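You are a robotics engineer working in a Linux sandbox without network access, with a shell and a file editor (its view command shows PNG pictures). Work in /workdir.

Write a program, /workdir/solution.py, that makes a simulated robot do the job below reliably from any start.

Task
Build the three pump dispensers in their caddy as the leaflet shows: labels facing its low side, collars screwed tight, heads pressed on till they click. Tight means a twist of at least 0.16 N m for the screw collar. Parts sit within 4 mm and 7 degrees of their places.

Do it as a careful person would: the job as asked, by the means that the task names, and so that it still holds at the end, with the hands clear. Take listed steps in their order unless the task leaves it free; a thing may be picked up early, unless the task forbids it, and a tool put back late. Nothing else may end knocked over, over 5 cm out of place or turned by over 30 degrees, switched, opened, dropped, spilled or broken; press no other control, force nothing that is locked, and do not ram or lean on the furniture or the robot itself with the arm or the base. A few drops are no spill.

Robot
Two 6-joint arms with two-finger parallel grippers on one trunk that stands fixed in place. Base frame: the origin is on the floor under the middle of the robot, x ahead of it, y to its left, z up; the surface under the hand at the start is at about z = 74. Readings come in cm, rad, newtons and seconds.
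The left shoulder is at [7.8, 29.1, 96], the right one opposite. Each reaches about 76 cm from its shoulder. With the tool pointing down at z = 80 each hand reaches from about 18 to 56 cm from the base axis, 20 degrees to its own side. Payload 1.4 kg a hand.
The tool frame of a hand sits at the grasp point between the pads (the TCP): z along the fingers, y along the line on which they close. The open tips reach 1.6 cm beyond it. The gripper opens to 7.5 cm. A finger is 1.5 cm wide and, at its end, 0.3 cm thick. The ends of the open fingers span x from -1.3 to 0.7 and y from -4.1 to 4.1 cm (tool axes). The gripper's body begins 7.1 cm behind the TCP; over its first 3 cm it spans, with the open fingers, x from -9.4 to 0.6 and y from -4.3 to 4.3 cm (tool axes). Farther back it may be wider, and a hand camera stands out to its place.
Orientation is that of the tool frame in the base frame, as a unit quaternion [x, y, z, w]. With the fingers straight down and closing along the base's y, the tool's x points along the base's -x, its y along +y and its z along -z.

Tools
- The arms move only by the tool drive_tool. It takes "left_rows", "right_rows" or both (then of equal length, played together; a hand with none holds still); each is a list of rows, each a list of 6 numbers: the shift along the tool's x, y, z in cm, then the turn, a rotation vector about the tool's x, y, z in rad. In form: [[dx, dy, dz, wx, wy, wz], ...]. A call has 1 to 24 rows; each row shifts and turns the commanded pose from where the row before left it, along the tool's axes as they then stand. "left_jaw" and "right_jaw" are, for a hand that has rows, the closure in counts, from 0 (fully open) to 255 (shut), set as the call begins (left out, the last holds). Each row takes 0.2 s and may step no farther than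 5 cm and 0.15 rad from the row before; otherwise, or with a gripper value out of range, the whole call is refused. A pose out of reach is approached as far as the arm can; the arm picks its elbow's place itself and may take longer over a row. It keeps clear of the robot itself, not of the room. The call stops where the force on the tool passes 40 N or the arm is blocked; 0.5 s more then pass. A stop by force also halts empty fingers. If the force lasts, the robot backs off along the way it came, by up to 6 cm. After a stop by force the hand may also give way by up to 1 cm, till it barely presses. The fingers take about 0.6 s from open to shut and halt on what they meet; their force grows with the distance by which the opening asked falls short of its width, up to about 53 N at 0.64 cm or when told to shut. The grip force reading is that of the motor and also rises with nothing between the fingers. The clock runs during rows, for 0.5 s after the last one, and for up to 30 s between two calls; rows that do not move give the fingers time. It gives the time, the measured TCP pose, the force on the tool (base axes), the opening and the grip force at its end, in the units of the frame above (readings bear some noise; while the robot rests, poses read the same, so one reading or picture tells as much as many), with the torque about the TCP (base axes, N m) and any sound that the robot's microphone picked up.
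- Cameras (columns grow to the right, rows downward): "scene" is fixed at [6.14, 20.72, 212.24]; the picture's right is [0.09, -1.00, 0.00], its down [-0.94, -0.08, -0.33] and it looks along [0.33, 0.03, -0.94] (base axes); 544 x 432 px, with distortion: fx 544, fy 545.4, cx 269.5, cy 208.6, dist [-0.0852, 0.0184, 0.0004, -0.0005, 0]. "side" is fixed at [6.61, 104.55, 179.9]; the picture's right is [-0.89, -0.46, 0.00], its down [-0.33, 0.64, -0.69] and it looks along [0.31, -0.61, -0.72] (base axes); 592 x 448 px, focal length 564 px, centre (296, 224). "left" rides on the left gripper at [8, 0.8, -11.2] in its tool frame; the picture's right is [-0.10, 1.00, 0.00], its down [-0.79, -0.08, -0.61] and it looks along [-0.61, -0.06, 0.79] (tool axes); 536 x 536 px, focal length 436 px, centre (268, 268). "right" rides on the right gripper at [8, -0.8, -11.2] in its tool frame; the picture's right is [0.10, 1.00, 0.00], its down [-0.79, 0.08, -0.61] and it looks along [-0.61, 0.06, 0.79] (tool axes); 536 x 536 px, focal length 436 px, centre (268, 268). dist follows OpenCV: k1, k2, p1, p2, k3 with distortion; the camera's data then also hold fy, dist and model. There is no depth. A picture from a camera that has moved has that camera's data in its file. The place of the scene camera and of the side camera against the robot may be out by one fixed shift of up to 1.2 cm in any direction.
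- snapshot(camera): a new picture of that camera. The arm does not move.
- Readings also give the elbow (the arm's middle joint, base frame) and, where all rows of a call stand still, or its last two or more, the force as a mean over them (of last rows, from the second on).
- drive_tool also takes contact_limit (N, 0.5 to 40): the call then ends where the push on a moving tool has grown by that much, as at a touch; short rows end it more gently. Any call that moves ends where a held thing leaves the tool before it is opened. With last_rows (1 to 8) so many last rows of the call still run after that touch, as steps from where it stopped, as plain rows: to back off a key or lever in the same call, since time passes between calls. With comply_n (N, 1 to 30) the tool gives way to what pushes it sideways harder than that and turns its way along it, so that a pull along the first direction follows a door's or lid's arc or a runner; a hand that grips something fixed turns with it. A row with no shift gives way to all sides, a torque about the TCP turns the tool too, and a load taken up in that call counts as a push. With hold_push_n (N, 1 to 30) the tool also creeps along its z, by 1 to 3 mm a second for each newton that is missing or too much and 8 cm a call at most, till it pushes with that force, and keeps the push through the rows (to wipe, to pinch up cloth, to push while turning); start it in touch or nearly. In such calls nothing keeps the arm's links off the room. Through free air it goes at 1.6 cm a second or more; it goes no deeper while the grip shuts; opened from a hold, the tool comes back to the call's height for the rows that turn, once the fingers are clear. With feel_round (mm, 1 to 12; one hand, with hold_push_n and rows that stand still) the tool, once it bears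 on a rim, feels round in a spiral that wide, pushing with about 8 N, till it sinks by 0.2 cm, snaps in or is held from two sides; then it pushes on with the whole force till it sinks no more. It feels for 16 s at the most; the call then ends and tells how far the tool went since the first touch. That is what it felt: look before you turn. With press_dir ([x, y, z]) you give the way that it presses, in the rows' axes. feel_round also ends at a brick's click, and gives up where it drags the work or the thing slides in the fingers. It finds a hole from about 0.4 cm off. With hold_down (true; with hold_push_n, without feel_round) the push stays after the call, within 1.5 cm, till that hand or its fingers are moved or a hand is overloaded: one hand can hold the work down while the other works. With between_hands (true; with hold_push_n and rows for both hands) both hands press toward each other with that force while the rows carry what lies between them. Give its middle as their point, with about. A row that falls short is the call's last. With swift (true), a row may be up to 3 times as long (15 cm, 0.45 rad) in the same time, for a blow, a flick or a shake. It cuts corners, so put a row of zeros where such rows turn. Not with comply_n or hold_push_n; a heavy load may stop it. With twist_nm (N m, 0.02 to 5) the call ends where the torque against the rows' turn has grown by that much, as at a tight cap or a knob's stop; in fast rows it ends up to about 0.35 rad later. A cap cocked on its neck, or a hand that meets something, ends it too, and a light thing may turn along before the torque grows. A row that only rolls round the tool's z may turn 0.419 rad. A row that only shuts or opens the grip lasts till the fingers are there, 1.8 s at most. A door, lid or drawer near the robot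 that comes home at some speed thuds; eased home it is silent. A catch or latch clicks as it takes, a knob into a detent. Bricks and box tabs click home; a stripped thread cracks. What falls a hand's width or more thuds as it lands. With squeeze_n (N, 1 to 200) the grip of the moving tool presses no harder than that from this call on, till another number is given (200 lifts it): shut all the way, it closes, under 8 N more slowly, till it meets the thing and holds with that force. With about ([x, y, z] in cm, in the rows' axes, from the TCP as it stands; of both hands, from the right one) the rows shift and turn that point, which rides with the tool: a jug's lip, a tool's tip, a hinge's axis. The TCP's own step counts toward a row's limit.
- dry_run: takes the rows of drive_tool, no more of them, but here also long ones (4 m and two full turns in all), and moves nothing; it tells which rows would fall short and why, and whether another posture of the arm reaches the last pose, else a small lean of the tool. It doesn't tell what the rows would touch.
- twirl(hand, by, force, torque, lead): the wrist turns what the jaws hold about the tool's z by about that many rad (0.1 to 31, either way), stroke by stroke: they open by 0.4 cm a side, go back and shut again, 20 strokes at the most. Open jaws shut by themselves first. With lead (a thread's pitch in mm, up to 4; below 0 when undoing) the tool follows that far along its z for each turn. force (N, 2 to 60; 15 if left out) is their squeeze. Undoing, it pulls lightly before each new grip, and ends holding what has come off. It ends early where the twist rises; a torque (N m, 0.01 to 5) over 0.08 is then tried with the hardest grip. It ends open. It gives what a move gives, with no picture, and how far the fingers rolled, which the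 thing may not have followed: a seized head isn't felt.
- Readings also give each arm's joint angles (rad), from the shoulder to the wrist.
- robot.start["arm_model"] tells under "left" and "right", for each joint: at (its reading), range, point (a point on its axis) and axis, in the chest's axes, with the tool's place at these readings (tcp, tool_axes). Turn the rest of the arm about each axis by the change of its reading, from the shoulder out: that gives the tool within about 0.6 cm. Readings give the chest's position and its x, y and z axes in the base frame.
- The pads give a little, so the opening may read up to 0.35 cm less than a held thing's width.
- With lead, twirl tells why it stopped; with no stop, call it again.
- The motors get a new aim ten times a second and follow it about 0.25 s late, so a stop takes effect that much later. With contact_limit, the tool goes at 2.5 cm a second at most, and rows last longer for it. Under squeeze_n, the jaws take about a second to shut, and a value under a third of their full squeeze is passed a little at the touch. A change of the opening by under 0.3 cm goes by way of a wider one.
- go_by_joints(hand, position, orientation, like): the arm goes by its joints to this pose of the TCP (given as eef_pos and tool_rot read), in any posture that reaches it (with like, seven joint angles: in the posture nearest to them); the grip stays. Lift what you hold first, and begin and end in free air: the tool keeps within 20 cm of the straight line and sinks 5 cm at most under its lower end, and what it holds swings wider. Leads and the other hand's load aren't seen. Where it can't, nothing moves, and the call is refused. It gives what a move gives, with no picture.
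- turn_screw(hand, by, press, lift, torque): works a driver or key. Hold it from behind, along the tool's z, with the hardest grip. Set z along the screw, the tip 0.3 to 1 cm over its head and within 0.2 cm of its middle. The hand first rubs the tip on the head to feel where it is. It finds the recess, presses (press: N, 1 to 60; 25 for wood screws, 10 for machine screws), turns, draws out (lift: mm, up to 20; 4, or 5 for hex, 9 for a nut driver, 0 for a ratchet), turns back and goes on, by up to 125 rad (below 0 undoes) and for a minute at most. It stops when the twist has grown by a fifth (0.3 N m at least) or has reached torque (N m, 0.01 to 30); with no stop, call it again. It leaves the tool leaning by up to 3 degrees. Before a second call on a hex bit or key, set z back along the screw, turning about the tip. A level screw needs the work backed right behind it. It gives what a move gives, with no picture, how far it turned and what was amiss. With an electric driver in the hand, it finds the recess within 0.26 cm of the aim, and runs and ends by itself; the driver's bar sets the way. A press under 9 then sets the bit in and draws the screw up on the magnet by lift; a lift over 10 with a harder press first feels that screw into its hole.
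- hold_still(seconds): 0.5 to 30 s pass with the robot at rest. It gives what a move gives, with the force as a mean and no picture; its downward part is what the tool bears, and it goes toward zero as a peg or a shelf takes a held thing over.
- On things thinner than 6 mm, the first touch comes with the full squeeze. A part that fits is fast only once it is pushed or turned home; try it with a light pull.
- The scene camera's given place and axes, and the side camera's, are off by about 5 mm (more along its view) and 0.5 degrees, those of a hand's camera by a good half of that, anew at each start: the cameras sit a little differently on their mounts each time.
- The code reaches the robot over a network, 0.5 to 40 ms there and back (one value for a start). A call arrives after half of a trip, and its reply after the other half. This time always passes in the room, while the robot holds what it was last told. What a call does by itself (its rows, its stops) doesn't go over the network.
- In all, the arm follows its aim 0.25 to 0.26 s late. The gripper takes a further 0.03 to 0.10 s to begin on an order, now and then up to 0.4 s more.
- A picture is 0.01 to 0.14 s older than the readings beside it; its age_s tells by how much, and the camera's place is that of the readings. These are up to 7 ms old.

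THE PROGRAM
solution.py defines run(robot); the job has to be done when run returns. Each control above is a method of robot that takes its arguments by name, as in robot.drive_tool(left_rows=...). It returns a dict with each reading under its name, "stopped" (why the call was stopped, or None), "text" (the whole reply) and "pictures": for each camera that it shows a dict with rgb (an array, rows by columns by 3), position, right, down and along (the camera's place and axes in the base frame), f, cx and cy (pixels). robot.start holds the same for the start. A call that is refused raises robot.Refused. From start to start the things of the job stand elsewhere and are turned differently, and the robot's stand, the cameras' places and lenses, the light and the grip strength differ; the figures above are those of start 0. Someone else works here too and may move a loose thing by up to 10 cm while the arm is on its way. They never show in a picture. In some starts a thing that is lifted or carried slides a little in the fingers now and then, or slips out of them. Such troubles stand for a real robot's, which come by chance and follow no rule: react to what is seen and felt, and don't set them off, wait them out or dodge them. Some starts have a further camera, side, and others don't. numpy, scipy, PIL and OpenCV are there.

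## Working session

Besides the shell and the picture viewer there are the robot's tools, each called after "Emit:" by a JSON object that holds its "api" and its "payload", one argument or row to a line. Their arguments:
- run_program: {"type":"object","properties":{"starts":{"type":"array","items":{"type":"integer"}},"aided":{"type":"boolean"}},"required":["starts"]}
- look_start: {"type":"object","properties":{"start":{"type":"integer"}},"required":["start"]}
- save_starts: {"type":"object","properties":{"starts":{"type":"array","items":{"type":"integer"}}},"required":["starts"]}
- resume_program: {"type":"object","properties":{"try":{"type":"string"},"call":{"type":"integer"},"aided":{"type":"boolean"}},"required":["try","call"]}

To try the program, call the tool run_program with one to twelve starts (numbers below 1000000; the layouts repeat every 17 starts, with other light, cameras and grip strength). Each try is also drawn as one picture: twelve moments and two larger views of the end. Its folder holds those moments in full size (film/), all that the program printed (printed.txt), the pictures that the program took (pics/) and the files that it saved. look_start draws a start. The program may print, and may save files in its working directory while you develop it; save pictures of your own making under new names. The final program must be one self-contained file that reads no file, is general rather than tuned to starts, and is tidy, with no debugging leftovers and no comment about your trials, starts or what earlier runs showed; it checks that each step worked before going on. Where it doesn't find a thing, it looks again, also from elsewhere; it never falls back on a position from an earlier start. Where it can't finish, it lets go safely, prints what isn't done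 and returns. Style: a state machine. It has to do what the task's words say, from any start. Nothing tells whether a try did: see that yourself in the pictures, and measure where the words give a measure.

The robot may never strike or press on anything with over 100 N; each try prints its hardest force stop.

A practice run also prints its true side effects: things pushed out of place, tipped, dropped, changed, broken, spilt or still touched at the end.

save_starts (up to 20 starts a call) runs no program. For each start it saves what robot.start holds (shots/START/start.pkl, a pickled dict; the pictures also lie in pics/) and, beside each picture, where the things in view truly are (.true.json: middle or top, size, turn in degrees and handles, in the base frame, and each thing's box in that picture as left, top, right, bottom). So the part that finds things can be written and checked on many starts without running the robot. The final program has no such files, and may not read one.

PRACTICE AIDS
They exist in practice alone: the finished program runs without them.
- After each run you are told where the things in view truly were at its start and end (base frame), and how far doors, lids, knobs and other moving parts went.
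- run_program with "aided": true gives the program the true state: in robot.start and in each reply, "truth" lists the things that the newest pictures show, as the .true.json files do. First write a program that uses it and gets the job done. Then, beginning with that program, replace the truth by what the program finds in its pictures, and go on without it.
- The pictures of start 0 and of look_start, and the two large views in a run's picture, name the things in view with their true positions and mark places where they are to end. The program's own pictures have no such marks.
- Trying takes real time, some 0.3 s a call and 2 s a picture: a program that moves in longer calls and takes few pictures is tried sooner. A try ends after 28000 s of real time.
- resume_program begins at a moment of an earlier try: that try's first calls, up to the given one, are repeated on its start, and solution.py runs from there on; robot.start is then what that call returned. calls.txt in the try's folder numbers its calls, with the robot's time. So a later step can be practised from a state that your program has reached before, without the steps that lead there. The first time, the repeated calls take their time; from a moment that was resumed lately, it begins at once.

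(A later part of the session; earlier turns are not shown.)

```bash
cd /workdir; cat src/p5*.py
```

```text
# ------------------------------------------------------------------------------------- world

KINDS = ('green', 'blue', 'seal', 'caddy', 'brown', 'rack', 'collar', 'head', 'pump', 'leaflet')
ON_TABLE = spread(1., .01, .001, .2)
FALLEN = spread(1., .05, .04, .2)
IN_HAND = np.array([.08, .02, .08, .006, .008, .02])


class Sighting:
    """The part of a thing's outline that a picture should show."""

    def __init__(self, thing, points, normals, share):
        self.thing, self.points, self.normals, self.share = thing, points, normals, share


class Scenery:
    """Bodies and arms as they stand before one camera, to tell what hides what."""

    def __init__(self, view, bodies, balls, x):
        self.view = view
        self.pieces = [(body, piece, T) for body in bodies for T in [body.at(x)]
                       for piece in body.shape.pieces]
        self.middles = np.array([apply(T, piece.middle) for _, piece, T in self.pieces]) - view.p
        self.radii = np.array([piece.radius for _, piece, _ in self.pieces]) + .12
        self.balls = np.vstack([centres for centres, _ in balls]) - view.p
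        self.ball_radii = np.concatenate([radii for _, radii in balls])

    def mask(self, border):
        """Pixels that show the bodies, the arms or the picture's rim."""
        view = self.view
        mask = np.ones(view.size[::-1], np.float32)
        mask[1:-1, 1:-1] = 0
        for _, piece, T in self.pieces:
            corners = apply(T, piece.points)
            if view.depth(corners).min() > .5:
                pixels = np.clip(view.project(corners), -9999, 9999).astype(np.int32)
                cv2.fillConvexPoly(mask, cv2.convexHull(pixels), 1)
        for centre, radius in zip(self.balls + view.p, self.ball_radii):
            if view.depth(centre) > radius:
                pixel = tuple(int(v) for v in view.project(centre))
                cv2.circle(mask, pixel, int(radius * view.scale(centre)), 1, -1)
        return cv2.dilate(mask, np.ones((2 * border + 1,) * 2))

    def hides(self, points, colour, owner=None):
        """Which points lie out of view, behind another body or before one of their own colour."""
        rays = points - self.view.p
        lengths = (rays * rays).sum(1)[:, None]
        along = np.clip(rays @ self.balls.T / lengths, 0, 1)
        miss = (self.balls ** 2).sum(1) - 2 * along * (rays @ self.balls.T) + along ** 2 * lengths
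        bad = (miss < self.ball_radii ** 2).any(1) | ~self.view.inside(self.view.project(points))
        miss = (self.middles ** 2).sum(1) - np.maximum(rays @ self.middles.T, 0) ** 2 / lengths
        for k in np.flatnonzero((miss < self.radii ** 2).any(0)):
            body, piece, T = self.pieces[k]
            if body is not owner:
                entry = piece.hit((self.view.p - T[:3, 3]) @ T[:3, :3], rays @ T[:3, :3], .12)
                bad |= entry < (np.inf if body.shape.colour == colour else 1)
        return bad


class Study:
    """Fits the outlines of all known things to one picture."""

    def __init__(self, world, name, picture):
        self.world, self.picture, self.camera = world, picture, world.cameras[name]
        self.x, self.P = world.belief.x, world.belief.P
        self.qualities, self.firmness, self.shares = {}, {}, {}
        self.photo = Photo(picture['rgb'], self.table_colour(name), name in SIDES)

    @property
    def view(self):
        return View(self.picture, self.camera.at(self.x))

    @property
    def bodies(self):
        return self.world.bodies(self.camera)

    @property
    def clear(self):
        return [thing for thing, quality in self.qualities.items() if quality > .45]

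    @property
    def missing(self):
        return [thing for thing, share in self.shares.items()
                if share > .6 and self.qualities.get(thing, 0) < .35]

    def scenery(self, bodies):
        arms = [tool for tool in self.world.tools.values() if tool is not self.camera.parent]
        return Scenery(self.view, bodies, [tool.balls for tool in arms], self.x)

    def table_colour(self, name):
        """The commonest colour where the picture should show the table round the parts."""
        view = self.view
        columns, rows = grid(np.arange(4, view.size[0], 10), np.arange(4, view.size[1], 10))
        spots = view.on_level(np.c_[columns, rows], TABLE)
        anchors = [t.p for t in self.world.things if t.located and t.root() is t]
        near = norm(spots[:, None] - np.array(anchors or [(42, 5, TABLE), (42, 40, TABLE)]), axis=2)
        use = (near.min(1) < 20) & (self.scenery(self.bodies).mask(3)[rows, columns] == 0)
        if use.sum() > 40 or name not in self.world.table_colours:
            pixels = self.picture['rgb'][rows, columns]
            self.world.table_colours[name] = commonest_colour(pixels[use] if use.any() else pixels)
        return self.world.table_colours[name]

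    def sight(self, things):
        view, scenery, sightings = self.view, self.scenery(self.bodies), []
        for thing in things:
            T = thing.at(self.x)
            middle = apply(T, thing.shape.middle)
            scale = view.scale(middle)
            if view.depth(middle) < 3 or not view.inside(view.project(middle),
                                                         -1.5 * thing.shape.radius * scale):
                continue
            points, normals = outline(thing.shape, T, view, np.clip(.12 * scale, 1., 3.))
            shown = ~scenery.hides(apply(T, points), thing.shape.colour, thing)
            if thing.kind == 'finger':
                shown &= points[:, 2] > -4.5
            if shown.sum() >= min(40, max(12, .35 * len(shown))):
                share = max(shown.mean(), shown.sum() / 100 * (thing.kind == 'pump'))
                sightings.append(Sighting(thing, points[shown], normals[shown], share))
        return sightings

    def measure(self, sighting):
        """View, Jacobian, points in the base frame and slopes of a sighting at the present state."""
        (T, J), (eye, J_eye) = sighting.thing.frame(self.x), self.camera.frame(self.x)
        view, points = View(self.picture, eye), apply(T, sighting.points)
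        return view, J - J_eye, points, view.slopes(points, sighting.normals)

    def roughly(self, sighting, blocked):
        """Searches for an outline as far off as it may be, and moves the state toward it."""
        thing = sighting.thing
        view, J, points, _ = self.measure(sighting)
        middle = points.mean(0)
        rows = view.slopes(np.array([middle, middle]), np.eye(2))
        slack = 1.5 + .15 * view.scale(middle)
        doubt = rows @ J @ self.P @ J.T @ rows.T + slack ** 2 * np.eye(2)
        window = min(3.5 * math.sqrt(np.linalg.eigvalsh(doubt)[1]), 90)
        shifts, scores = self.photo.search(thing.shape.colour, view.project(points), sighting.normals,
                                           window, 0 * blocked if thing.kind == 'finger' else blocked)
        odds = np.einsum('ij,jk,ik->i', shifts, np.linalg.inv(doubt), shifts)
        best = (scores - .008 * odds).argmax()
        if scores[best] < .25:
            return False
        strengths, ways = np.linalg.eigh(sighting.normals.T @ sighting.normals / len(points))
        weights = np.minimum(4 * strengths, 1) ** 2 / (slack + window / 14) ** 2
        evidence = Evidence([(J, ways.T @ rows, ways.T @ shifts[best], weights)])
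        self.x, self.P = evidence.fuse(self.x, self.P, self.x)
        return True

    def finely(self, sightings, reaches):
        """One round of the fit to the edges, from the state that was known before the picture."""
        groups, scales = [], []
        for sighting, reach in zip(sightings, reaches):
            view, J, points, rows = self.measure(sighting)
            errors, clear = self.photo.edges(sighting.thing.shape.colour, view.project(points),
                                             sighting.normals, reach)
            noise = math.hypot(.4, .03 * view.scale(points.mean(0)))
            agreeing = (clear > .3) & (abs(errors) < 2 * noise)
            chance = .2 * (sighting.thing.shape.colour in self.photo.glossy)
            self.qualities[sighting.thing] = (agreeing.mean() - chance) / (1 - chance)
            across = (sighting.normals @ np.linalg.eigh(sighting.normals.T @ sighting.normals)[1]) ** 2
            self.firmness[sighting.thing] = (agreeing @ across / across.sum(0)).min()
            groups.append((J, rows, errors, clear * min(1., 30 / len(points)) / noise ** 2))
            scales.append(max(.6 * reach, 2 * noise))
        around = self.x
        for narrowing in (1., .7, .5):
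            weighed = []
            for (J, rows, errors, weights), scale in zip(groups, scales):
                left = (errors - rows @ (J @ (self.x - around))) / (narrowing * scale)
                weighed.append((J, rows, errors, weights / (1 + left ** 2) ** 2))
            belief = self.world.belief
            self.x, self.P = Evidence(weighed, BLEED).fuse(belief.x, belief.P, around)

    def match(self):
        """Fits all that the picture should show."""
        belief, tool = self.world.belief, self.camera.parent
        self.x, self.P, self.qualities, self.firmness = belief.x, belief.P, {}, {}
        hand = [tool.palm, *tool.fingers.values()] if tool else []
        things = [t for t in self.world.things if t.located and t.kind != 'leaflet']
        if tool and tool.opening > 1.5 and not any(t.parent is tool for t in things):
            things = hand[1:] + things
        blocked = self.scenery(hand or [self.world.trunk]).mask(3)
        expected = self.sight(things)
        self.shares = {s.thing: s.share for s in expected}
        found = [s.thing for s in expected if self.roughly(s, blocked)]
        for _ in range(3):
            sightings = self.sight(found)
            if not sightings:
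                break
            reaches = []
            for sighting in sightings:
                _, J, _, rows = self.measure(sighting)
                doubt = np.einsum('ij,jk,ik->i', rows, J @ self.P @ J.T, rows).max()
                reaches.append(np.clip(2 * math.sqrt(doubt), 4, 12))
            while max(reaches) > 4:
                self.finely(sightings, reaches)
                reaches = np.maximum(.6 * np.array(reaches), 4)
            self.finely(sightings, reaches)
            sightings = self.sight(found) or sightings
            self.qualities = {}
            for _ in range(2):
                self.finely(sightings, [2.5] * len(sightings))
            found = [s.thing for s in sightings if self.qualities[s.thing] > .35]
            if len(found) == len(sightings):
                return
        if not found:
            self.x, self.P, self.qualities = belief.x, belief.P, {}

    def reconsider(self, part):
        """Takes a part to have slid in the fingers, or in its place, if it then fits better."""
        belief = self.world.belief
        for size in (1, 3):
            firm = self.firmness.get(part, 0)
            if firm > .8:
                return
            before = belief.P.copy(), self.x, self.P, self.qualities, self.firmness
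            part.unsettle(size)
            self.match()
            if self.firmness.get(part, 0) > max(firm + .15, .5):
                return
            belief.P, self.x, self.P, self.qualities, self.firmness = before

    # ---- what the outline alone doesn't tell

    def label_vote(self, bottle):
        """Above 0 if the faces that should bear labels are light in the middle, and no others."""
        view, scenery, vote = self.view, self.scenery(self.bodies), 0.
        x, z = grid(np.linspace(-1.1, 1.1, 5), (3.3, 4.7, 5.4, 6.1, 6.9, 7.6, 8.8))
        for face in range(4):
            T = bottle.at(self.x) @ standing((0, 0, 0), face * math.pi / 2)
            points = apply(T, np.c_[x, 0 * x - 2.55, z])
            ray = points.mean(0) - view.p
            facing = T[:3, 1] @ ray / norm(ray)
            if facing > .2 and not scenery.hides(points, None, bottle).any():
                light = sample(self.photo.light, view.project(points)).reshape(5, -1).mean(0)
                contrast = math.log(light[1:-1].mean() / light[[0, -1]].mean())
                weight = min(facing * view.scale(points.mean(0)) / 3, 1.5)
                vote += (-1) ** face * weight * np.clip((contrast - .3) / .2, -1, 1)
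        return vote

    def side_vote(self, caddy):
        """Above 0 if the caddy fits better as it is than turned round."""
        scenery = self.scenery([b for b in self.bodies if b is not caddy])
        kept, turned = (self.settle(caddy.shape, caddy.at(self.x) @ standing((0, 0, 0), yaw), scenery)[0]
                        for yaw in (0, math.pi))
        return (kept - turned) / .15 if min(kept, turned) > .1 else 0.

    # ---- things that aren't where they were, or were never seen

    def settle(self, shape, T, scenery):
        """Fits a shape that rests on the table by itself. Gives its quality and its pose."""
        view, quality = self.view, 0.
        scale = view.scale(T[:3, 3])
        for reach in np.maximum(np.array([.5, .2, 0]) * scale, 2):
            points, normals = outline(shape, T, view, np.clip(.15 * scale, 1., 4.))
            points, middle = apply(T, points), apply(T, shape.middle)
            shown = ~scenery.hides(points, shape.colour)
            if shown.sum() < max(12, .45 * len(shown)):
                return 0., T
            points, normals, share = points[shown], normals[shown], shown.mean()
            pixels = view.project(points)
            errors, clear = self.photo.edges(shape.colour, pixels, normals, reach)
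            rows = view.slopes(points, normals) @ twist_rows(EYE, middle)[:, [0, 1, 5]]
            weights = clear / (1 + (errors / (.6 * reach)) ** 2) ** 2
            step = np.linalg.solve((rows.T * weights) @ rows + np.diag([1, 1, 20.]),
                                   rows.T @ (weights * errors))
            T = standing(middle + (*step[:2], 0), step[2]) @ shift(-middle) @ T
            noise = math.hypot(.4, .03 * scale)
            agreeing = clear * np.exp(-((errors - rows @ step) / (2 * noise)) ** 2)
            ground = sample(self.photo.map('table'), pixels + normals * (2.5 + .4 * scale)).mean()
            quality = agreeing.mean() * ramp(ground, .05, .25) * ramp(share, 0, .7)
        return quality, T

    def guesses(self, shape, fall, pixel, blocked):
        """The likeliest poses of a shape that rests in this way on a patch of its colour."""
        view, found = self.view, []
        centre = view.on_level(pixel, apply(shape.resting(UP, 0, fall), shape.middle)[2])
        if not 15 < norm(centre[:2]) < 115:
            return []
        window = (.5 + .35 * shape.radius) * view.scale(centre)
        period = shape.period if abs(fall[2, 2]) > .99 else 2 * math.pi
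        for yaw in np.arange(0, period or .1, math.pi / 12):
            T = shape.resting(centre, yaw, fall)
            points, normals = outline(shape, T, view, 1 + window / 14)
            if len(points):
                shifts, scores = self.photo.search(shape.colour, view.project(apply(T, points)),
                                                   normals, window, blocked)
                moved = view.on_level(pixel + shifts[scores.argmax()], centre[2]) - centre
                found.append((scores.max(), shift(moved) @ T))
        found.sort(key=lambda guess: -guess[0])
        return [T for score, T in found[:2] if score > .25]

    def identify(self, kinds, pixel, scenery, blocked):
        """The kind and pose that best explain a patch of colour. Gives (quality, kind, pose)."""
        results = [(0., None, None)]
        for kind in kinds:
            shape = SHAPES[kind]
            falls = [EYE] * (kind != 'pump') + shape.falls * (kind in self.world.tumbled)
            starts = [T for fall in falls for T in self.guesses(shape, fall, pixel, blocked)]
            starts += [T @ standing((0, 0, 0), math.pi) for T in starts[:1] if kind == 'caddy']
            for T in starts:
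                quality, T = self.settle(shape, T, scenery)
                results.append((quality - .04 * (T[2, 2] < .9), kind, T))
        return max(results, key=lambda result: result[0])

    def overrules(self, thing, T, quality):
        """Whether a pose that was found anew replaces the one that a thing had."""
        if not thing.located:
            return True
        before = self.qualities.get(thing, 0)
        if thing.confirmed and not self.camera.parent:
            return norm(thing.middle - apply(T, thing.shape.middle)) > 2 and before < .5
        return quality > before + .05 and (
            before < .5 or thing.kind == 'head' and gap(thing.T, T)[1] > .4)

    def discover(self):
        """Looks for parts on the table that the fit doesn't explain. Tells if it placed any."""
        view, world, changed = self.view, self.world, False
        kept = {t for t in self.bodies if t.root() is not t or t.kind in ('leaflet', 'trunk')
                or self.qualities.get(t, 0) > .8}
        for kinds in (('green',), ('blue',), ('caddy',), ('rack',), ('brown',), ('seal',),
                      ('collar', 'head'), ('pump',)):
            if all(t in kept for t in world.things if t.kind in kinds):
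                continue
            scenery = self.scenery([b for b in self.bodies if b in kept
                                    or b.kind not in kinds and self.qualities.get(b, 0) > .5])
            blocked = scenery.mask(1)
            shape = SHAPES[kinds[0]]
            mask = ((self.photo.map(shape.colour) > .5) & (blocked == 0)).astype(np.uint8)
            mask = cv2.morphologyEx(mask, cv2.MORPH_CLOSE, np.ones((3, 3)))
            _, _, stats, pixels = cv2.connectedComponentsWithStats(mask)
            for area, pixel in sorted(zip(stats[1:, 4], pixels[1:]), key=lambda blob: -blob[0])[:16]:
                scale = view.scale(view.on_level(pixel, TABLE + max(shape.middle[2], 1)))
                if shape.radius * scale < 3.5 or not .15 < area / scale ** 2 / shape.area < 5:
                    continue
                quality, kind, T = self.identify(kinds, pixel, scenery, blocked)
                thing = quality > .5 and world.owner(kind, T, kept, self.qualities)
                if thing and self.overrules(thing, T, quality):
                    world.stand(thing, T)
                    self.x[thing.cells], self.qualities[thing], changed = 0, quality, True
                if thing:
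                    kept.add(thing)
        return changed

    def find_leaflet(self):
        """The leaflet is the board of paper whose lower edges border on the table."""
        view, table = self.view, self.photo.map('table')
        rise = np.array([0, .507, .862])
        marks = [((x, 0, 0), rise, (0, -1.5, 0)) for x in np.linspace(-20, 20, 14)]
        marks += [(side * 21.2 * EYE[0] + up * rise, -side * EYE[0], 1.8 * side * EYE[0])
                  for side in (1, -1) for up in (1, 3, 5, 7, 9, 11, 13)]
        edge, inward, outward = (np.array(column, float) for column in zip(*marks))
        paper = cv2.dilate(cv2.blur(self.photo.map('paper'), (3, 3)), np.ones((3, 3)))
        x, y = grid(np.arange(0, 100.), np.arange(-60, 100.))
        spots = np.c_[x, y, 0 * x + TABLE][np.hypot(x, y) > 50]
        pixels = view.project(spots)[None]
        rim = np.prod([sample(cv2.blur(m, (9, 9)), pixels)[0] for m in (paper, table)], 0)
        spots, best = spots[(rim > .1) & view.inside(pixels[0])], (0, None)
        for yaw in np.radians(np.arange(-170, -9, 3)) if len(spots) else ():
            inner, outer = (view.project(spots[:, None] + points @ turn(2, yaw).T)
                            for points in (edge + inward, edge + outward))
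            found = sample(paper, inner) * sample(table, outer) * view.inside(outer)
            scores = found[:, :14].mean(1) * found[:, 14:].mean(1)
            if scores.max() > best[0]:
                best = scores.max(), standing(spots[scores.argmax()], yaw)
        return best


class World:
    """All that is known of the room."""

    def __init__(self, robot):
        self.robot, self.belief = robot, Belief()
        self.tools = {side: Tool(self.belief, side) for side in SIDES}
        self.things = [Thing(self.belief, kind) for kind in KINDS
                       for _ in range(3 if kind in ('seal', 'pump', 'collar', 'head') else 1)]
        self.trunk = Thing(self.belief, 'trunk', TRUNK)
        self.trunk.located = True
        self.cameras, self.table_colours, self.leaflet_score = {}, {}, .25
        self.tumbled, self.footprints, self.let_go = set(), [], None
        for name, picture in robot.start['pictures'].items():
            axes = np.array([picture['right'], picture['down'], picture['along']], float).T
            left, _, right = np.linalg.svd(axes)
            T, parent = pose(left @ right, picture['position']), self.tools.get(name)
            if parent:
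                T = inverse(read_pose(robot.start, name)) @ T
            deviations = [.35, .2, .4, .006, .006, .006] if parent else [.9] * 3 + [.01] * 3
            self.cameras[name] = Node(self.belief, parent, T, np.array(deviations))

    def all(self, kind):
        return [t for t in self.things if t.kind == kind]

    def one(self, kind):
        return self.all(kind)[0]

    def bodies(self, camera):
        """All that may hide something from this camera."""
        hands = [b for tool in self.tools.values() for b in (tool.palm, *tool.fingers.values())]
        lenses = [tool.lens for tool in self.tools.values() if tool is not camera.parent]
        return [t for t in self.things if t.located] + hands + lenses + [self.trunk]

    def owner(self, kind, T, taken, qualities):
        """Which thing of this kind most likely is the one seen at T."""
        def rank(thing):
            if not thing.located:
                return 20
            away = norm(thing.middle - apply(T, thing.shape.middle))
            if away > 2.5 and qualities.get(thing, 0) > .5:
                return math.inf
            return away if away < 2.5 or thing.doubted else 20 + away if away < 13 else math.inf
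        free = [t for t in self.all(kind) if t not in taken and rank(t) < math.inf]
        return min(free, key=rank, default=None)

    def stand(self, thing, T):
        """Takes a thing to rest on the table at T, in place of whatever was thought there."""
        middle = apply(T, thing.shape.middle)
        for other in self.things:
            if other.located and other.root() is other and norm(other.middle - middle) < 1.8:
                other.located = False
        if not any(other.located and other.parent is thing for other in self.things):
            thing.votes = 0.
        elif gap(thing.T, T)[1] > math.pi / 2:
            T = T @ standing((0, 0, 0), math.pi)
        thing.put(None, T, ON_TABLE if T[2, 2] > .99 else FALLEN)
        thing.confirmed, thing.viewpoints = False, thing.viewpoints[-2:]
        if thing.kind == 'rack':
            for pump, x in zip(self.all('pump'), RACK_HOLES):
                if not pump.located and 'pump' not in self.tumbled:
                    pump.put(thing, shift((x, 0, RACK_TOP)), spread(.08, .02, .008, 0))

    def take(self, part, tool, grip):
        """The pads centre a part and set its axis square to the line on which they close."""
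        held = inverse(tool.T) @ part.T
        axis, middle = held[:3, 2], apply(held, apply(grip, PAD))
        squared = pose(rotation(np.cross(axis, axis * (1, 0, 1))), middle * (1, 0, 1))
        part.put(tool, squared @ shift(-middle) @ held, IN_HAND)

    def lose(self, thing):
        """Gives up a thing's place. From now on its kind may lie on the table in any way."""
        thing.attach(None, np.zeros(6))
        thing.located = thing.fitted = False
        self.tumbled.add(thing.kind)

    def look(self, name, picture=None, seek=False):
        """Takes a picture and learns from it. Gives the study that was made of it.

        It seeks things anew if told to, or if a hand's camera misses one that it should show.
        """
        picture = picture or self.robot.snapshot(camera=name)['pictures'][name]
        study = Study(self, name, picture)
        study.match()
        for thing in study.shares:
            if thing.kind != 'finger' and (isinstance(thing.parent, Tool) or thing is self.let_go):
                study.reconsider(thing)
        if name not in SIDES and self.leaflet_score < .5:
            score, T = study.find_leaflet()
            if score > self.leaflet_score:
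                self.leaflet_score = score
                self.one('leaflet').put(None, T, np.zeros(6))
        if (seek or any(t.root() is t for t in study.missing)) and study.discover():
            study.match()
        self.belief.x, self.belief.P = study.x, study.P
        for thing in study.missing:
            thing.doubted |= name in SIDES or thing.root() is thing
        for thing in study.clear:
            thing.doubted = False
            if name in SIDES:
                self.confirm(thing, study)
        return study

    def confirm(self, thing, study):
        """Notes what a close view tells beyond a thing's pose."""
        if thing.root() is thing and not thing.confirmed and thing.kind != 'leaflet':
            self.footprints += list(apply(thing.T, thing.shape.points[::5])[:, :2])
        thing.confirmed = True
        if thing.kind in AMBIGUITIES and thing.votes < 4:
            thing.votes += (study.side_vote if thing.kind == 'caddy' else study.label_vote)(thing)
            if thing.votes < 0:
                thing.anchor = thing.anchor @ standing((0, 0, 0), AMBIGUITIES[thing.kind])
                thing.votes = -thing.votes


def read_pose(reply, side):
    R = Rotation.from_quat(reply[side + '_tool_rot']).as_matrix()
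    return pose(R, reply[side + '_eef_pos'])


def read_joints(reply, side):
    return np.delete(np.array(reply[side + '_joint angles'], float), 2)
```

```bash
cd /workdir; cat src/p6*.py
```

```text
# ------------------------------------------------------------------------------------ motion

SCATTER = np.array([1.5, 2.5, 5, 4, 1.5, 3]) * 1e-3
LEVERS = np.array([55., 55, 50, 27, 22, 14])
SUBSETS = np.array(list(itertools.product((0., 1.), repeat=6)))
FAR = 6.
FINGER_BALLS = np.array([
    (.1, .15, 1.2, .35), (0, .3, .3, .5), (-1, .3, .3, .5), (0, .4, -.8, .55), (-1.3, .4, -.8, .6),
    (-2.3, .4, -1.2, .6), (-.2, .7, -2.3, .8), (-1.7, .7, -2.3, .8), (-3.2, .6, -2.6, .8),
    (-.5, 1.1, -4, 1.1), (-2.5, 1.1, -4, 1.1), (-4.6, 1, -4.3, 1.1), (-.8, 1.4, -6, 1.4),
    (-3.2, 1.4, -6, 1.4), (-5.6, 1.4, -6, 1.4), (-8, 1.4, -6.3, 1.4)])
PALM_BALLS = np.array([(x, y, -8.3, 1.9) for x in (-8, -4.4, -.8) for y in (-3, 0, 3)]
                      + [(-4.4, 0, -12, 3.2), (2, 0, -12.3, 1.8), (5.3, 0, -12.3, 1.8),
                         (9, 0, -12, 2.7)])


def shape_balls(shape, T):
    """Rows of centre and radius of balls that roughly fill a shape at T."""
    balls = []
    for piece in shape.pieces:
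        long = piece.half.argmax()
        radius = max(.5, 1.15 * np.delete(piece.half, long).max())
        span = max(0., piece.half[long] - .7 * radius)
        for along in np.linspace(-span, span, 1 + min(5, math.ceil(2 * span / radius))):
            balls.append((*apply(T, piece.middle + along * EYE[long]), radius))
    return np.array(balls)


def hand_balls(opening, loads=()):
    """Balls of the hand and of loads (shape, pose), in the tool's frame."""
    finger = FINGER_BALLS + (0, opening / 2, 0, 0)
    return np.vstack([finger, finger * (1, -1, 1, 1), PALM_BALLS,
                      *(shape_balls(shape, T) for shape, T in loads)])


def within_limits(q, margin=.04):
    return np.all((q > LOWEST + margin) & (q < HIGHEST - margin), -1)


def ball_gaps(centres, radii, others, other_radii):
    """Least gap between two sets of balls, for each posture."""
    squares = ((centres ** 2).sum(-1)[..., :, None] + (others ** 2).sum(-1)[..., None, :]
               - 2 * centres @ np.swapaxes(others, -1, -2))
    return (np.sqrt(abs(squares)) - radii[:, None] - other_radii).min((-1, -2))


class Room:
    """What one arm has to keep clear of."""

    def __init__(self, arm, ignore=(), other_arm=True):
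        self.tool, world = arm.tool, arm.world
        self.blocks = [(piece, inverse(T), apply(T, piece.middle), 1.5 * (thing is world.trunk))
                       for thing in [*world.things, world.trunk]
                       if thing.located and thing.root() is not self.tool and thing not in ignore
                       for T in [thing.T] for piece in thing.shape.blocks]
        self.other = None
        if other_arm:
            hand = hand_balls(arm.other.tool.opening)
            centres, radii = arm.other.tool.balls
            self.other = (np.vstack([centres, apply(arm.other.tool.T, hand[:, :3])]),
                          np.r_[radii, hand[:, 3]])

    def clearance(self, q, hand, table=True):
        """Least gap, up to FAR, for postures (n, 6) and the hand's balls. Below 0: they touch."""
        gaps = np.full(len(q), -FAR)
        valid = within_limits(q, -.02)
        if not valid.any():
            return gaps
        T = self.tool.pose_at(q[valid])
        arm, arm_radii = self.tool.arm_balls(q[valid])
        outer = hand[:, :3] @ np.swapaxes(T[:, :3, :3], 1, 2) + T[:, None, :3, 3]
        centres, radii = np.hstack([arm[:, 2:], outer]), np.r_[arm_radii[2:], hand[:, 3]]
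        points, sizes = centres.reshape(-1, 3), np.tile(radii, len(T))
        free = np.minimum(points[:, 2] - TABLE - sizes if table else sizes + FAR, FAR)
        squares = (points ** 2).sum(1)
        for piece, back, middle, bonus in self.blocks:
            near = np.flatnonzero(squares - 2 * points @ middle + middle @ middle
                                  < (piece.radius + FAR + 4) ** 2)
            if len(near):
                free[near] = np.minimum(free[near], piece.distance(apply(back, points[near]))
                                        - sizes[near] + bonus)
        free = free.reshape(len(T), -1).min(1)
        if self.other:
            free = np.minimum(free, ball_gaps(centres, radii, *self.other) - 1)
        own = ball_gaps(outer, hand[:, 3], arm[:, :11], arm_radii[:11])
        gaps[valid] = np.where(own < 0, np.minimum(own, free), free)
        return gaps


class Route:
    """Searches for a way between two postures by straight legs in the joints' space."""

    def __init__(self, arm, goal, margin, steady):
        self.tool, self.random, self.margin, self.steady = arm.tool, arm.random, margin, steady
        self.room, self.hand = Room(arm), arm.balls()
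        self.ends = np.array([arm.tool.q, goal])
        self.poses = self.tool.pose_at(self.ends)
        self.gaps = self.room.clearance(self.ends, self.hand)

    def allows(self, q):
        """The margin holds everywhere but near the two ends, where the gap may only grow."""
        T = self.tool.pose_at(q)
        away = norm(T[:, None, :3, 3] - self.poses[:, :3, 3], axis=2)
        needed = np.minimum((self.gaps - .2 + .2 * away).min(1), self.margin)
        allowed = self.room.clearance(q, self.hand) >= needed
        if self.steady:
            up = self.poses[:, 2, :3]
            allowed &= (T[:, 2, :3] @ up.T).max(1) > min(.95, up[0] @ up[1])
        return allowed

    def joins(self, a, b):
        shares = np.linspace(0, 1, 3 + int(norm((b - a) * LEVERS) / 1.3))[1:-1, None]
        return self.allows(a + shares * (b - a)).all()

    def stops(self, count):
        """Free postures on the way, the shortest detours first."""
        random, (start, goal) = self.random, self.ends
        shares = np.clip(random.uniform(-.3, 1.3, (count, 1)), 0, 1)
        sizes = random.uniform(.1, 1, (count, 1))
        middles = start + shares * (goal - start)
        T = self.tool.pose_at(middles)
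        T[:, :3, 3] += sizes * (random.normal(0, 10, (count, 3)) + 18 * UP)
        q = np.vstack([self.tool.joints_for(T), middles + sizes * random.normal(0, .5, (count, 6))])
        q = q[within_limits(q)]
        q = q[self.allows(q)]
        return q[np.argsort(norm((q[:, None] - self.ends) * LEVERS, axis=2).sum(1))]

    def find(self):
        start, goal = self.ends
        if self.joins(start, goal):
            return [goal]
        outward, inward = [], []
        stops = self.stops(400)
        for q in [*stops[:90:3], *stops[90::8]]:
            first, last = self.joins(start, q), self.joins(q, goal)
            if first and last:
                return [q, goal]
            outward += [q] * bool(first)
            inward += [q] * bool(last)
        pairs = list(itertools.product(outward, inward))
        for k in self.random.permutation(len(pairs))[:120]:
            if self.joins(*pairs[k]):
                return [*pairs[k], goal]
        raise Setback('found no free way for the %s arm' % self.tool.side)


class Arm:
    """Drives one hand. It keeps the commanded posture and learns how far the joints trail it."""

    def __init__(self, world, side):
        self.world, self.side, self.tool = world, side, world.tools[side]
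        self.random = np.random.default_rng(0)
        self.other = self.reply = None
        self.sounds = ''
        self.aim, self.adrift = read_joints(world.robot.start, side), False
        self.trail = np.c_[np.zeros(6), FRICTION]
        self.trail_doubt = np.tile(np.diag([.004, .003]) ** 2, (6, 1, 1))

    @property
    def load(self):
        return next((t for t in self.world.things if t.located and t.parent is self.tool), None)

    @property
    def force(self):
        return np.array(self.reply[self.side + '_force'])

    def balls(self):
        loads = [(self.load.shape, self.load.local())] if self.load else []
        return hand_balls(self.tool.opening, loads)

    def view_from(self, q):
        picture, camera = self.world.robot.start['pictures'][self.side], self.world.cameras[self.side]
        return View(picture, self.tool.pose_at(q) @ camera.local())

    def read(self, reply):
        self.reply, q = reply, read_joints(reply, self.side)
        self.tool.update(q, self.aim - q, reply[self.side + '_opening'])

    def command(self, aims, **options):
        """Plays commanded postures, one to a row. Gives the reason if the robot stopped."""
        steps = []
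        for aim in aims:
            before = steps[-1] if steps else self.aim
            distance, angle = gap(*forward(self.tool.sign, np.array([before, aim])))
            count = 1 + int(max(distance / 4.5, angle / .135))
            steps += [before + (aim - before) * (k + 1) / count for k in range(count)]
        for first in range(0, len(steps), 24):
            part = np.clip([self.aim, *steps[first:first + 24]], LOWEST + .003, HIGHEST - .003)
            T = forward(self.tool.sign, np.vstack([self.aim, part[1:]]))
            moves = inverse(T[:-1]) @ T[1:]
            rows = np.c_[moves[:, :3, 3], rotvec(moves[:, :3, :3])]
            reply = self.world.robot.drive_tool(**{self.side + '_rows': rows.tolist()}, **options)
            self.aim = read_joints(reply, self.side) if reply['stopped'] else part[-1]
            self.read(reply)
            self.other.read(reply)
            self.sounds += str(reply.get('heard') or '')
            self.adrift |= bool(reply['stopped'])
            load = self.load
            if load and self.tool.opening < .6:
                self.world.lose(load)
                raise Setback('the %s slipped out of the %s hand' % (load.kind, self.side))
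            if reply['stopped']:
                return reply['stopped']
        return None

    def lead(self, path):
        """Commands for a path, each joint ahead by as much as it trails, and the ways they go."""
        last, aims, ways = self.tool.q, [self.aim], np.zeros(6)
        for q in path:
            moving = abs(q - last) > 6e-4
            ways, last = np.where(moving, np.sign(q - last), ways), np.where(moving, q, last)
            aims.append(np.where(moving, q + self.trail[:, 0] + ways * self.trail[:, 1], aims[-1]))
        return aims[1:] + aims[-1:], ways

    def follow(self, path):
        """Goes along postures through free air."""
        start = self.tool.q
        for _ in range(3):
            aims, ways = self.lead(path)
            stopped = self.command(aims)
            if not stopped:
                return self.learn(ways, norm(self.tool.q - start))
            if norm(self.force) > 8:
                break
            path = path[norm((np.array(path) - self.tool.q) * LEVERS, axis=1).argmin():]
        raise Setback('the %s arm was stopped: %s' % (self.side, stopped))

    def work(self, path, **options):
        """Goes along postures in touch with something."""
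        return self.command(self.lead(path)[0], **options)

    def learn(self, ways, travel):
        """Kalman filter for each joint's sag and friction, from how far it trailed in free air."""
        lag = self.aim - self.tool.q
        self.trail_doubt += np.diag([.001 + .003 * min(travel, 1), .0003]) ** 2
        for j in np.flatnonzero(ways):
            row, doubt = np.array([1, ways[j]]), self.trail_doubt[j]
            gain = doubt @ row / (row @ doubt @ row + SCATTER[j] ** 2)
            self.trail[j] += gain * np.clip(lag[j] - row @ self.trail[j], -.012, .012)
            doubt -= np.outer(gain, row @ doubt)
        if (abs(lag) > 2 * FRICTION + .04).any() and norm(self.force) > 12:
            self.relax()
            raise Setback('the %s arm is held back' % self.side)

    def relax(self):
        """Takes the load off the joints."""
        self.command([self.tool.q + self.trail[:, 0]])

    def jaws(self, opening, squeeze=200):
        counts = np.interp(opening, (0, .99, 2.19, 4., 5.7, 7.5), (255, 220, 180, 120, 60, 0))
        self.command([self.aim] * 2, **{self.side + '_jaw': int(counts)}, squeeze_n=squeeze)

    def regain(self):
        """After a stop the commanded pose isn't known: this sets it anew. Needs free air."""
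        aim = np.clip(self.tool.q + self.trail[:, 0], LOWEST + .01, HIGHEST - .01)
        T = forward(self.tool.sign, aim)
        reply = self.world.robot.go_by_joints(
            hand=self.side, position=T[:3, 3].tolist(),
            orientation=Rotation.from_matrix(T[:3, :3]).as_quat().tolist(),
            like=np.insert(aim, 2, 0).tolist())
        self.aim, self.adrift = aim, False
        self.read(reply)

    def travel(self, goal, margin=2.):
        """Goes round all obstacles to a posture."""
        if self.adrift:
            self.regain()
        stops = Route(self, goal, margin + 2 * self.tool.doubt(), bool(self.load)).find()
        path = []
        for a, b in zip([self.tool.q, *stops], stops):
            count = 1 + int(norm((b - a) * LEVERS) / (3.5 if self.load else 5.))
            shares = np.linspace(0, 1, count + 1)[1:]
            path += [a + share * (b - a) for share in (shares + np.sin(shares * math.pi / 2) ** 2) / 2]
        self.follow(path)

    def line(self, goal, step):
        """Postures along the straight way to a pose."""
        start = self.tool.T
        distance, angle = gap(start, goal)
        shares = np.linspace(0, 1, 2 + int(max(distance, 25 * angle) / step))[1:]
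        path = self.tool.joints_for(np.array([blend(start, goal, share) for share in shares]))
        if not within_limits(path, .003).all():
            raise Setback('a pose is out of reach of the %s arm' % self.side)
        return path

    def glide(self, goal, step=1.5):
        self.follow(self.line(goal, step))

    def step_toward(self, goal, point, slack):
        """The move of some joints that should leave the least error, and the error as it is now.

        point is in the tool's frame. slack holds the errors that count as 1: its shifts and turns.
        """
        T = self.tool.T
        error = np.r_[apply(goal, point) - apply(T, point), rotvec(goal[:3, :3] @ T[:3, :3].T)]
        error, J = error / slack, self.tool.twists(apply(T, point)) / slack[:, None]
        A = J * SUBSETS[:, None]
        moves = np.linalg.solve(np.swapaxes(A, 1, 2) @ A + 20 * np.eye(6), (error @ A)[..., None])
        left = ((error - (A @ moves)[..., 0]) ** 2).sum(1) + ((A * SCATTER) ** 2).sum((1, 2))
        return moves[1 + left[1:].argmin(), :, 0], norm(error)

    def settle(self, goal, point, slack, tries=7):
        """Creeps up on a pose. Gives the error that is left, as a multiple of the slack."""
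        for attempt in range(tries + 1):
            move, error = self.step_toward(goal, point, slack)
            if error < 1 + .08 * attempt or attempt == tries:
                return error
            self.follow([self.tool.q + share * move for share in (.6, 1)])

    def sinking(self, point):
        """The move of the shoulder alone that lowers a point on the hand by 1 cm.

        The other joints stay stuck meanwhile, so the hand keeps its line.
        """
        return -np.eye(6)[1] / self.tool.twists(point)[2, 1]

    def strain(self, point, push):
        """By how much the joints give way when that point pushes down."""
        return -push * self.tool.twists(point)[2] / 100 / STIFFNESS
```

```bash
cd /workdir; cat src/p7*.py; cat dev/x2.py
```

```text
# ------------------------------------------------------------------------------------- plans

class Part(NamedTuple):
    """How a kind of part is held and fitted. Heights are along its own axis."""
    floor: float    # the fingertips stay above this height
    width: float    # width between the fingers
    squeeze: float
    seat: float     # height of its place above the bottom of the bottle
    entry: float    # height above its place at which it may first touch
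    snug: float     # height above its place from which it has hardly any play
    push: float


PARTS = {
    **{colour: Part(10.55, 2.42, 45, 0., 3.2, 0., 0) for colour in COLOURS},
    'seal': Part(.68, 2.42, 40, 11.4, .8, .8, 0),
    'pump': Part(.45, 1.49, 45, 12.65, 11.2, 3.2, 3),
    'collar': Part(.5, 3.18, 35, 11.6, 5.05, 1.25, 3),
    'head': Part(.45, 2.4, 45, 15.4, 1.3, 1.3, 30),
}
HEADINGS, TILTS = np.meshgrid(np.radians(np.arange(0, 360, 10)), np.radians(np.arange(-180, 180, 5)),
                              indexing='ij')
WIDE, NARROW, HOVER = 2.4, 1.6, 2.5
REST = np.array([-2.1, -.05, 1.4, 1.3, 1.57, 0])


class Place(NamedTuple):
    """Where a part is to be put: a pose on the caddy or a bottle, or on the table (no anchor)."""
    anchor: Thing
    local: np.ndarray
    entry: float

    @property
    def T(self):
        return self.anchor.T @ self.local if self.anchor else self.local


class Plan(NamedTuple):
    """One carry or drag of a part. grip is the pose of the tool in the frame of the part."""
    cost: float
    arm: Arm = None
    part: Thing = None
    grip: np.ndarray = None
    place: Place = None


def cheapest(plans):
    return min([Plan(math.inf), *plans], key=lambda plan: plan.cost)


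def grips(kind, headings, tilts):
    """Poses of the tool in the frame of a part."""
    R = tool_axes(headings, tilts)
    tip = .55 * abs(np.cos(tilts)) + .56 * abs(np.sin(tilts))
    height = np.where(abs(tilts) < 2.2, PARTS[kind].floor + tip, SHAPES[kind].height - .45 - tip)
    return pose(R, np.multiply.outer(height, UP) - R @ PAD)


def raised(T, height):
    return shift(height * UP) @ T


def withdrawn(T):
    """The pose from which the hand comes to a grip, and to which it leaves."""
    return raised(T, 1.5) @ shift((0, 0, -4))


def lift_of(part):
    """The rise that frees a part from where it rests."""
    return PARTS[part.kind].entry + 1.3 if isinstance(part.parent, Thing) else HOVER


def awkwardness(room, poses, opening, allowed=True):
    """Cost of each column of tool poses: infinite if one of them is out of reach or not free."""
    hand = hand_balls(opening)
    hand[:, 3] -= ramp(hand[:, 2], -4, -1)
    cost = np.where(allowed & (poses[0][..., 2, 2] < .2), 0., np.inf)
    for T in poses:
        rows = np.isfinite(cost)
        q = room.tool.joints_for(T[rows])
        gaps = room.clearance(q, hand)
        cramped = ramp(np.minimum(q - LOWEST, HIGHEST - q), .35, 0)
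        here = (cramped ** 2).sum(1) + ramp(q[:, 2], .9, .3) + ramp(gaps, 2.5, .8) ** 2
        cost[rows] = np.where((gaps > .8) & within_limits(q, .06), np.maximum(cost[rows], here), np.inf)
    return cost


def grip_costs(arm, part, T, lift, spare, ignore, allowed=True):
    """Cost of each heading and tilt for a part at T, with room to come, go and lift it."""
    T = T @ grips(part.kind, HEADINGS, TILTS)
    slant, beside = abs(T[..., 2, 1]), abs(np.sin(HEADINGS)) if part.kind == 'head' else 1.
    cost = awkwardness(Room(arm, ignore, False), [T, withdrawn(T), raised(T, lift)],
                       PARTS[part.kind].width + spare, allowed & (slant < .5) & (beside > .6))
    return cost + 3 * slant + (1 - beside) / 2


def pick_costs(arm, part):
    """Cost of each grip on a part where it is. One that is in a hand keeps the grip it has."""
    if not isinstance(part.parent, Tool):
        misgiving = part.failures * arm.random.uniform(1, 3, HEADINGS.shape)
        return grip_costs(arm, part, part.T, lift_of(part), WIDE, []) + misgiving
    likeness = np.einsum('htij,ji->ht', tool_axes(HEADINGS, TILTS), part.local()[:3, :3])
    return np.where((likeness == likeness.max()) & (part.parent is arm.tool), 0., np.inf)


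def place_costs(arm, part, place, allowed=True):
    """Cost of each grip for putting a part in a place."""
    cost = grip_costs(arm, part, place.T, place.entry + HOVER, NARROW, [part], allowed)
    return cost + 3 * (TILTS - .1) ** 2 if place.anchor else cost


def best_carry(arm, part, picks, place, places):
    """The cheapest grip that serves at the start and at the place, in any turn that looks alike."""
    count = len(HEADINGS)
    turns = [0] if part.kind == 'head' else [0, count // 2] if part.kind in COLOURS else range(count)
    costs = np.array([picks + np.roll(places, -k, 0) for k in turns])
    k, *grip = np.unravel_index(costs.argmin(), costs.shape)
    return Plan(costs.min(), arm, part, grips(part.kind, HEADINGS[tuple(grip)], TILTS[tuple(grip)]),
                place._replace(local=place.local @ standing((0, 0, 0), HEADINGS[turns[k], 0])))


def table_spots(world, step, border):
    """A grid of points on the table, up to a border round all places where something has stood."""
    known = np.array(world.footprints + [(35, -10), (35, 40), (45, 10)] * (border > 0))
    x, y = grid(np.arange(-20, 90, step), np.arange(-100, 110, step))
    planes = ConvexHull(known).equations
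    spots = np.c_[x, y, 0 * x + TABLE][(np.c_[x, y, 0 * x + 1] @ planes.T).max(1) < border]
    return spots[np.min([norm(spots - base_of(sign), axis=1) for sign in SIDES.values()], 0) < 84]


def room_round(world, points, ignore):
    """Distance from points to the nearest thing."""
    return np.min([piece.distance(apply(inverse(thing.T), points))
                   for thing in [*world.things, world.trunk] if thing.located and thing is not ignore
                   for piece in thing.shape.blocks], 0)


def relay_places(world, part, goal):
    """Poses on free spots of the table where a part can wait for a better grip."""
    spots, shape = table_spots(world, 2., 0), part.shape
    free = room_round(world, spots + 1.5 * UP, part) - shape.radius
    reach = np.array([norm((spots - base_of(sign))[:, :2], axis=1) for sign in SIDES.values()])
    detour = norm(spots - part.p, axis=1) + norm(spots - goal.T[:3, 3], axis=1)
    merit = np.minimum(free, 9) - abs(reach - 38).min(0) / 4 - detour / 25 - 1e3 * (free < 2.5)
    chosen = []
    for shared in (0, 1) * 3:
        k = (merit - shared * reach.max(0) / 2).argmax()
        chosen += [spots[k]] * bool(merit[k] > -500)
        merit = merit - 1e3 * (norm(spots - spots[k], axis=1) < 9)
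    lying = part.kind == 'pump' or part.T[2, 2] < -.5
    falls = [fall for fall in shape.falls if fall[2, 2] > -.5] if lying else [EYE]
    yaws = np.arange(0, 2 * math.pi if lying or shape.period else .1, math.pi / 6)
    return [Place(None, shape.resting(spot, yaw, fall), .5)
            for spot in chosen for fall in falls for yaw in yaws]


def plan_relay(arms, part, picks, goal, places):
    """Puts a part down so that it can be fitted from there, or else so that it leans less."""
    plans = []
    for place in relay_places(arms[0].world, part, goal):
        carry = cheapest(best_carry(arm, part, picks[arm], place,
                                    place_costs(arm, part, place, np.isfinite(picks[arm]).any(0)))
                         for arm in arms if np.isfinite(picks[arm]).any())
        if carry.arm:
            onward = cheapest(
                best_carry(arm, part, grip_costs(arm, part, place.T, HOVER, WIDE, [part],
                                                 np.isfinite(places[arm]).any(0)), goal, places[arm])
                for arm in arms if np.isfinite(places[arm]).any()).cost
            if place.T[2, 2] > part.T[2, 2] + .3 or isinstance(part.parent, Tool):
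                onward = min(onward, 20)
            plans.append(carry._replace(cost=carry.cost + onward + 3))
    return cheapest(plans)


def plan_drag(arm, part):
    """Draws a part that no hand can grip to where one can, with the shut fingertips on its top."""
    room, world, base = Room(arm, [part], False), arm.world, base_of(arm.tool.sign)
    top = apply(part.T, part.shape.middle * (1, 0, 1))
    top[2] = apply(part.T, part.shape.points)[:, 2].max()
    turns, tilts, rolls = grid(*(np.radians(np.arange(*a)) for a in ((-40, 41, 5), (2, 70, 4),
                                                                     (-140, 141, 10))))
    R = tool_axes(math.atan2(*(top - base)[1::-1]) + turns, tilts, rolls)
    start = pose(R, top - R @ FINGERTIP)
    first = awkwardness(room, [start, raised(start, 2), withdrawn(start)], 0) + 2 * tilts
    start, first = start[np.isfinite(first)], first[np.isfinite(first)]
    plans = []
    for length, way in itertools.product((5, 9, 13) if len(start) else (), np.arange(0, 6.2, .4)):
        move = length * np.array([math.cos(way), math.sin(way), 0])
        track = top * (1, 1, 0) + (TABLE + 1) * UP + np.linspace(.3, 1, 8)[:, None] * move
        if room_round(world, track, part).min() < part.shape.radius + .8:
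            continue
        place = Place(None, shift(move) @ part.T, 0.)
        onward = min(grip_costs(a, part, place.T, HOVER, WIDE, [part]).min() for a in (arm, arm.other))
        costs = first + awkwardness(room, [shift(share * move) @ start for share in (1, .66, .33)], 0)
        plans.append(Plan(costs.min() + onward + length / 10, arm, part,
                          inverse(part.T) @ start[costs.argmin()], place))
    return cheapest(plans)


class Strokes(NamedTuple):
    """The tilt of the hand that screws a collar, and the headings between which it can turn."""
    cost: float
    arm: Arm
    tilt: float
    first: float
    last: float


def plan_strokes(arm, collar):
    """The longest free sweep of a hand round a collar, clockwise from its first heading."""
    T = standing(collar.p) @ grips('collar', HEADINGS, TILTS)
    costs = awkwardness(Room(arm, [collar], False), [T, raised(T, -.6)], PARTS['collar'].width + NARROW,
                        abs(TILTS) < 1.3)
    leaves = np.isfinite(awkwardness(Room(arm, [collar], False), [withdrawn(T)],
                                     PARTS['collar'].width + NARROW, np.isfinite(costs)))
    best, total, step = Strokes(math.inf, arm, 0., 0., 0.), np.where(leaves, costs, np.inf), HEADINGS[1, 0]
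    for count in range(1, 16):
        total = total + np.roll(np.where(leaves, costs, np.inf), count, 0)
        here = total / (count + 1) + 3 * (TILTS - .2) ** 2 + 4 / (count * step)
        k = np.unravel_index(here.argmin(), here.shape)
        if here[k] < best.cost:
            best = Strokes(here[k], arm, TILTS[k], HEADINGS[k], HEADINGS[k] - count * step)
    return best


def viewpoints(arm, target, distance, near):
    """Free postures from which the arm's camera shows a point, with their costs."""
    tool, camera = arm.tool, arm.world.cameras[arm.side].local()
    outward = math.atan2(*(target - base_of(tool.sign))[1::-1])
    turns, tilts, ranges = grid(np.arange(-1.8, 1.9, .3), np.arange(-.7, 1.2, .2),
                                distance * np.array([1, 1.25, 1.6, 2.1]))
    R = tool_axes(outward + turns, tilts)
    rays = R @ camera[:3, :3] @ [0, -.24, .97]
    eyes = target - ranges[:, None] * rays
    q = tool.joints_for(pose(R, eyes - R @ camera[:3, 3]))
    cost = (ranges / distance + 2 * ramp(rays[:, 2], -.75, -.2)
            + norm((q - tool.q if near is None else 4 * (q - near)) * LEVERS, axis=1) / 150)
    free = Room(arm, other_arm=False).clearance(q, arm.balls()) > min(3 + 2 * tool.doubt(), FAR - .1)
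    free &= (rays[:, 2] < -.15) & within_limits(q, .12)
    return q[free], rays[free], cost[free]


def best_view(arm, points, distance, thing=None, near=None):
    """Cost and posture of the arm's best view of some points, unlike earlier views of that thing."""
    world, best, target = arm.world, (np.inf, None), points.mean(0)
    camera = world.cameras[arm.side]
    bodies = [b for b in world.bodies(camera) if not isinstance(b.root(), Tool)]
    postures, rays, costs = viewpoints(arm, target, distance, near)
    costs = costs + 2 * bool(arm.load)
    for eye in thing.viewpoints if thing else ():
        costs = costs + 2 * ramp(rays @ (target - eye) / norm(target - eye), .8, 1)
    if thing and thing.ambiguous:
        costs = costs + ramp(rays[:, 2], -.85, -.97)
    for k in np.argsort(costs)[:60]:
        if costs[k] > best[0]:
            break
        view = arm.view_from(postures[k])
        scenery = Scenery(view, bodies, [(np.zeros((1, 3)), np.zeros(1))], world.belief.x)
        best = min(best, (costs[k] + 5 * scenery.hides(points, None, thing).mean(), postures[k]),
                   key=lambda offer: offer[0])
    return best




# ---- experiment: ways to get a seal or a collar in
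def truth_of(t):
    c = apply(t.T, _MID.get(t.kind, (0, 0, 6.1)))
    return min([a for a in true_parts() if a[0] == t.kind], key=lambda a: norm(a[1] - c))[1:]
def beside(b):
    part, place = b.plan.part, b.plan.place
    return (apply(part.T, part.shape.bottom * UP) - apply(place.T, part.shape.bottom * UP)).round(3).tolist()
class Trials:
    def __init__(s, b, count):
        s.b, s.left, s.rng, s.k = b, count, np.random.default_rng(int(1e4 * abs(b.caddy.p[0])) % 1000), 0
_enter = Builder.enter
COUNTS = {'seal': 20, 'collar': 16}
def note(*a):
    say('TRIAL', *a)
    with open('trials.txt', 'a') as f: f.write(repr(a) + '\n')
def trial(b):
    _, arm, part, grip, place = b.plan; tool = arm.tool; kind = part.kind
    if not COUNTS.get(kind): 
        if kind == 'collar': return None
        return _enter(b)
    COUNTS[kind] -= 1; k = COUNTS[kind]; rng = np.random.default_rng(k + int(1e4 * abs(b.caddy.p[0])))
    snug = {'seal': .74, 'collar': 1.33}[kind]
    way = ['drop', 'release', 'push', 'twist', 'release'][k % 5]
    a = rng.uniform(0, 6.28); o = rng.uniform(.04, .26) * np.array([math.cos(a), math.sin(a), 0])
    if b.offset()[1] < snug + .1: arm.glide(b.carried_to(snug + .7), .5)
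    slack = spread(.09, .12, .025, .3)
    q = tool.joints_for(shift(o) @ b.carried_to(snug))
    arm.settle(tool.pose_at(q - .3 * arm.sinking(apply(tool.T, b.foot))), b.foot, slack, 3)
    b.world.look(arm.side)
    above = beside(b); t0 = truth_of(part)[0] - truth_of(place.anchor)[0]
    trace = []
    def sink(push, depth=.5):
        move = (b.offset()[1] - snug + depth) * arm.sinking(apply(tool.T, b.foot))
        extra = arm.strain(part.p, push)[1] * np.eye(6)[1]
        arm.work([tool.q + share * (move + extra) for share in (.3, .6, 1)]); trace.append(beside(b))
        return b.offset()[1] < snug - .45
    inside = False
    if way != 'drop':
        inside = sink(0, .6) or sink(1.5, .6)
    first = inside
    if not inside and way == 'push':
        for push in (3, 6, 9):
            b.lower(max(b.offset()[1] - .5, 0), push); trace.append(beside(b))
            if b.offset()[1] < snug - .5 - .02 * push: inside = True; break
    if not inside and way == 'twist':
        T, p = raised(tool.T, -.5), part.p
        for sweep in ((0, .1, .2, .3, .2, .1, 0), (-.1, -.2, -.3, -.2, -.1, 0)):
            path = tool.joints_for(np.array([standing(p, v) @ shift(-p) @ T for v in sweep])) + arm.strain(p, 1.5)
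            if np.isfinite(path).all(): arm.work(path); trace.append(beside(b))
            if b.offset()[1] < snug - .4: inside = True; break
    if not inside and way in ('drop', 'release'):
        T = tool.T; arm.relax()
        part.attach(place.anchor, LET_GO); part.anchor[2, 3] = place.local[2, 3]; b.world.let_go = part
        arm.jaws(tool.opening + 1.); b.world.look(arm.side)
        p, _, tilt = truth_of(part); bp, _, btilt = truth_of(place.anchor)
        note(kind, way, first, above, t0.round(2).tolist(), trace, 'END', (p - bp).round(2).tolist(), tilt, btilt, b.misplacement(part)[:3, 3].round(2).tolist(), round(lean_of(part.T), 2))
        g = raised(part.T @ shift((0, 0, .22 * (kind == 'seal'))) @ grip, 0)
        R = T[:3, :3]; h = apply(grip, PAD)[2] + .25 * (kind == 'seal')
        goal = pose(R, apply(part.T, h * UP) - R @ PAD)
        arm.glide(goal, .5); arm.settle(goal, PAD, spread(.15, .1, .03, .1), 4)
        b.pinch(arm, part); b.world.take(part, tool, grip); b.world.let_go = None
        arm.glide(raised(tool.T, snug + .6 - min(b.offset()[1], snug)), .5); b.world.look(arm.side)
    else:
        b.world.look(arm.side)
        p, _, tilt = truth_of(part); bp, _, btilt = truth_of(place.anchor)
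        note(kind, way, first, above, t0.round(2).tolist(), trace, 'END', (p - bp).round(2).tolist(), tilt, btilt, inside, 0)
        arm.glide(b.carried_to(snug + .6), .5)
    return b.enter
def enter(self): return trial(self)
Builder.enter = enter
def resumed(b): b.jobs = [j for j in b.jobs if j.pocket == 1 and j.kind != 'head']
def stop_at(b): return b.setbacks >= 25 or _D.n > 620
```

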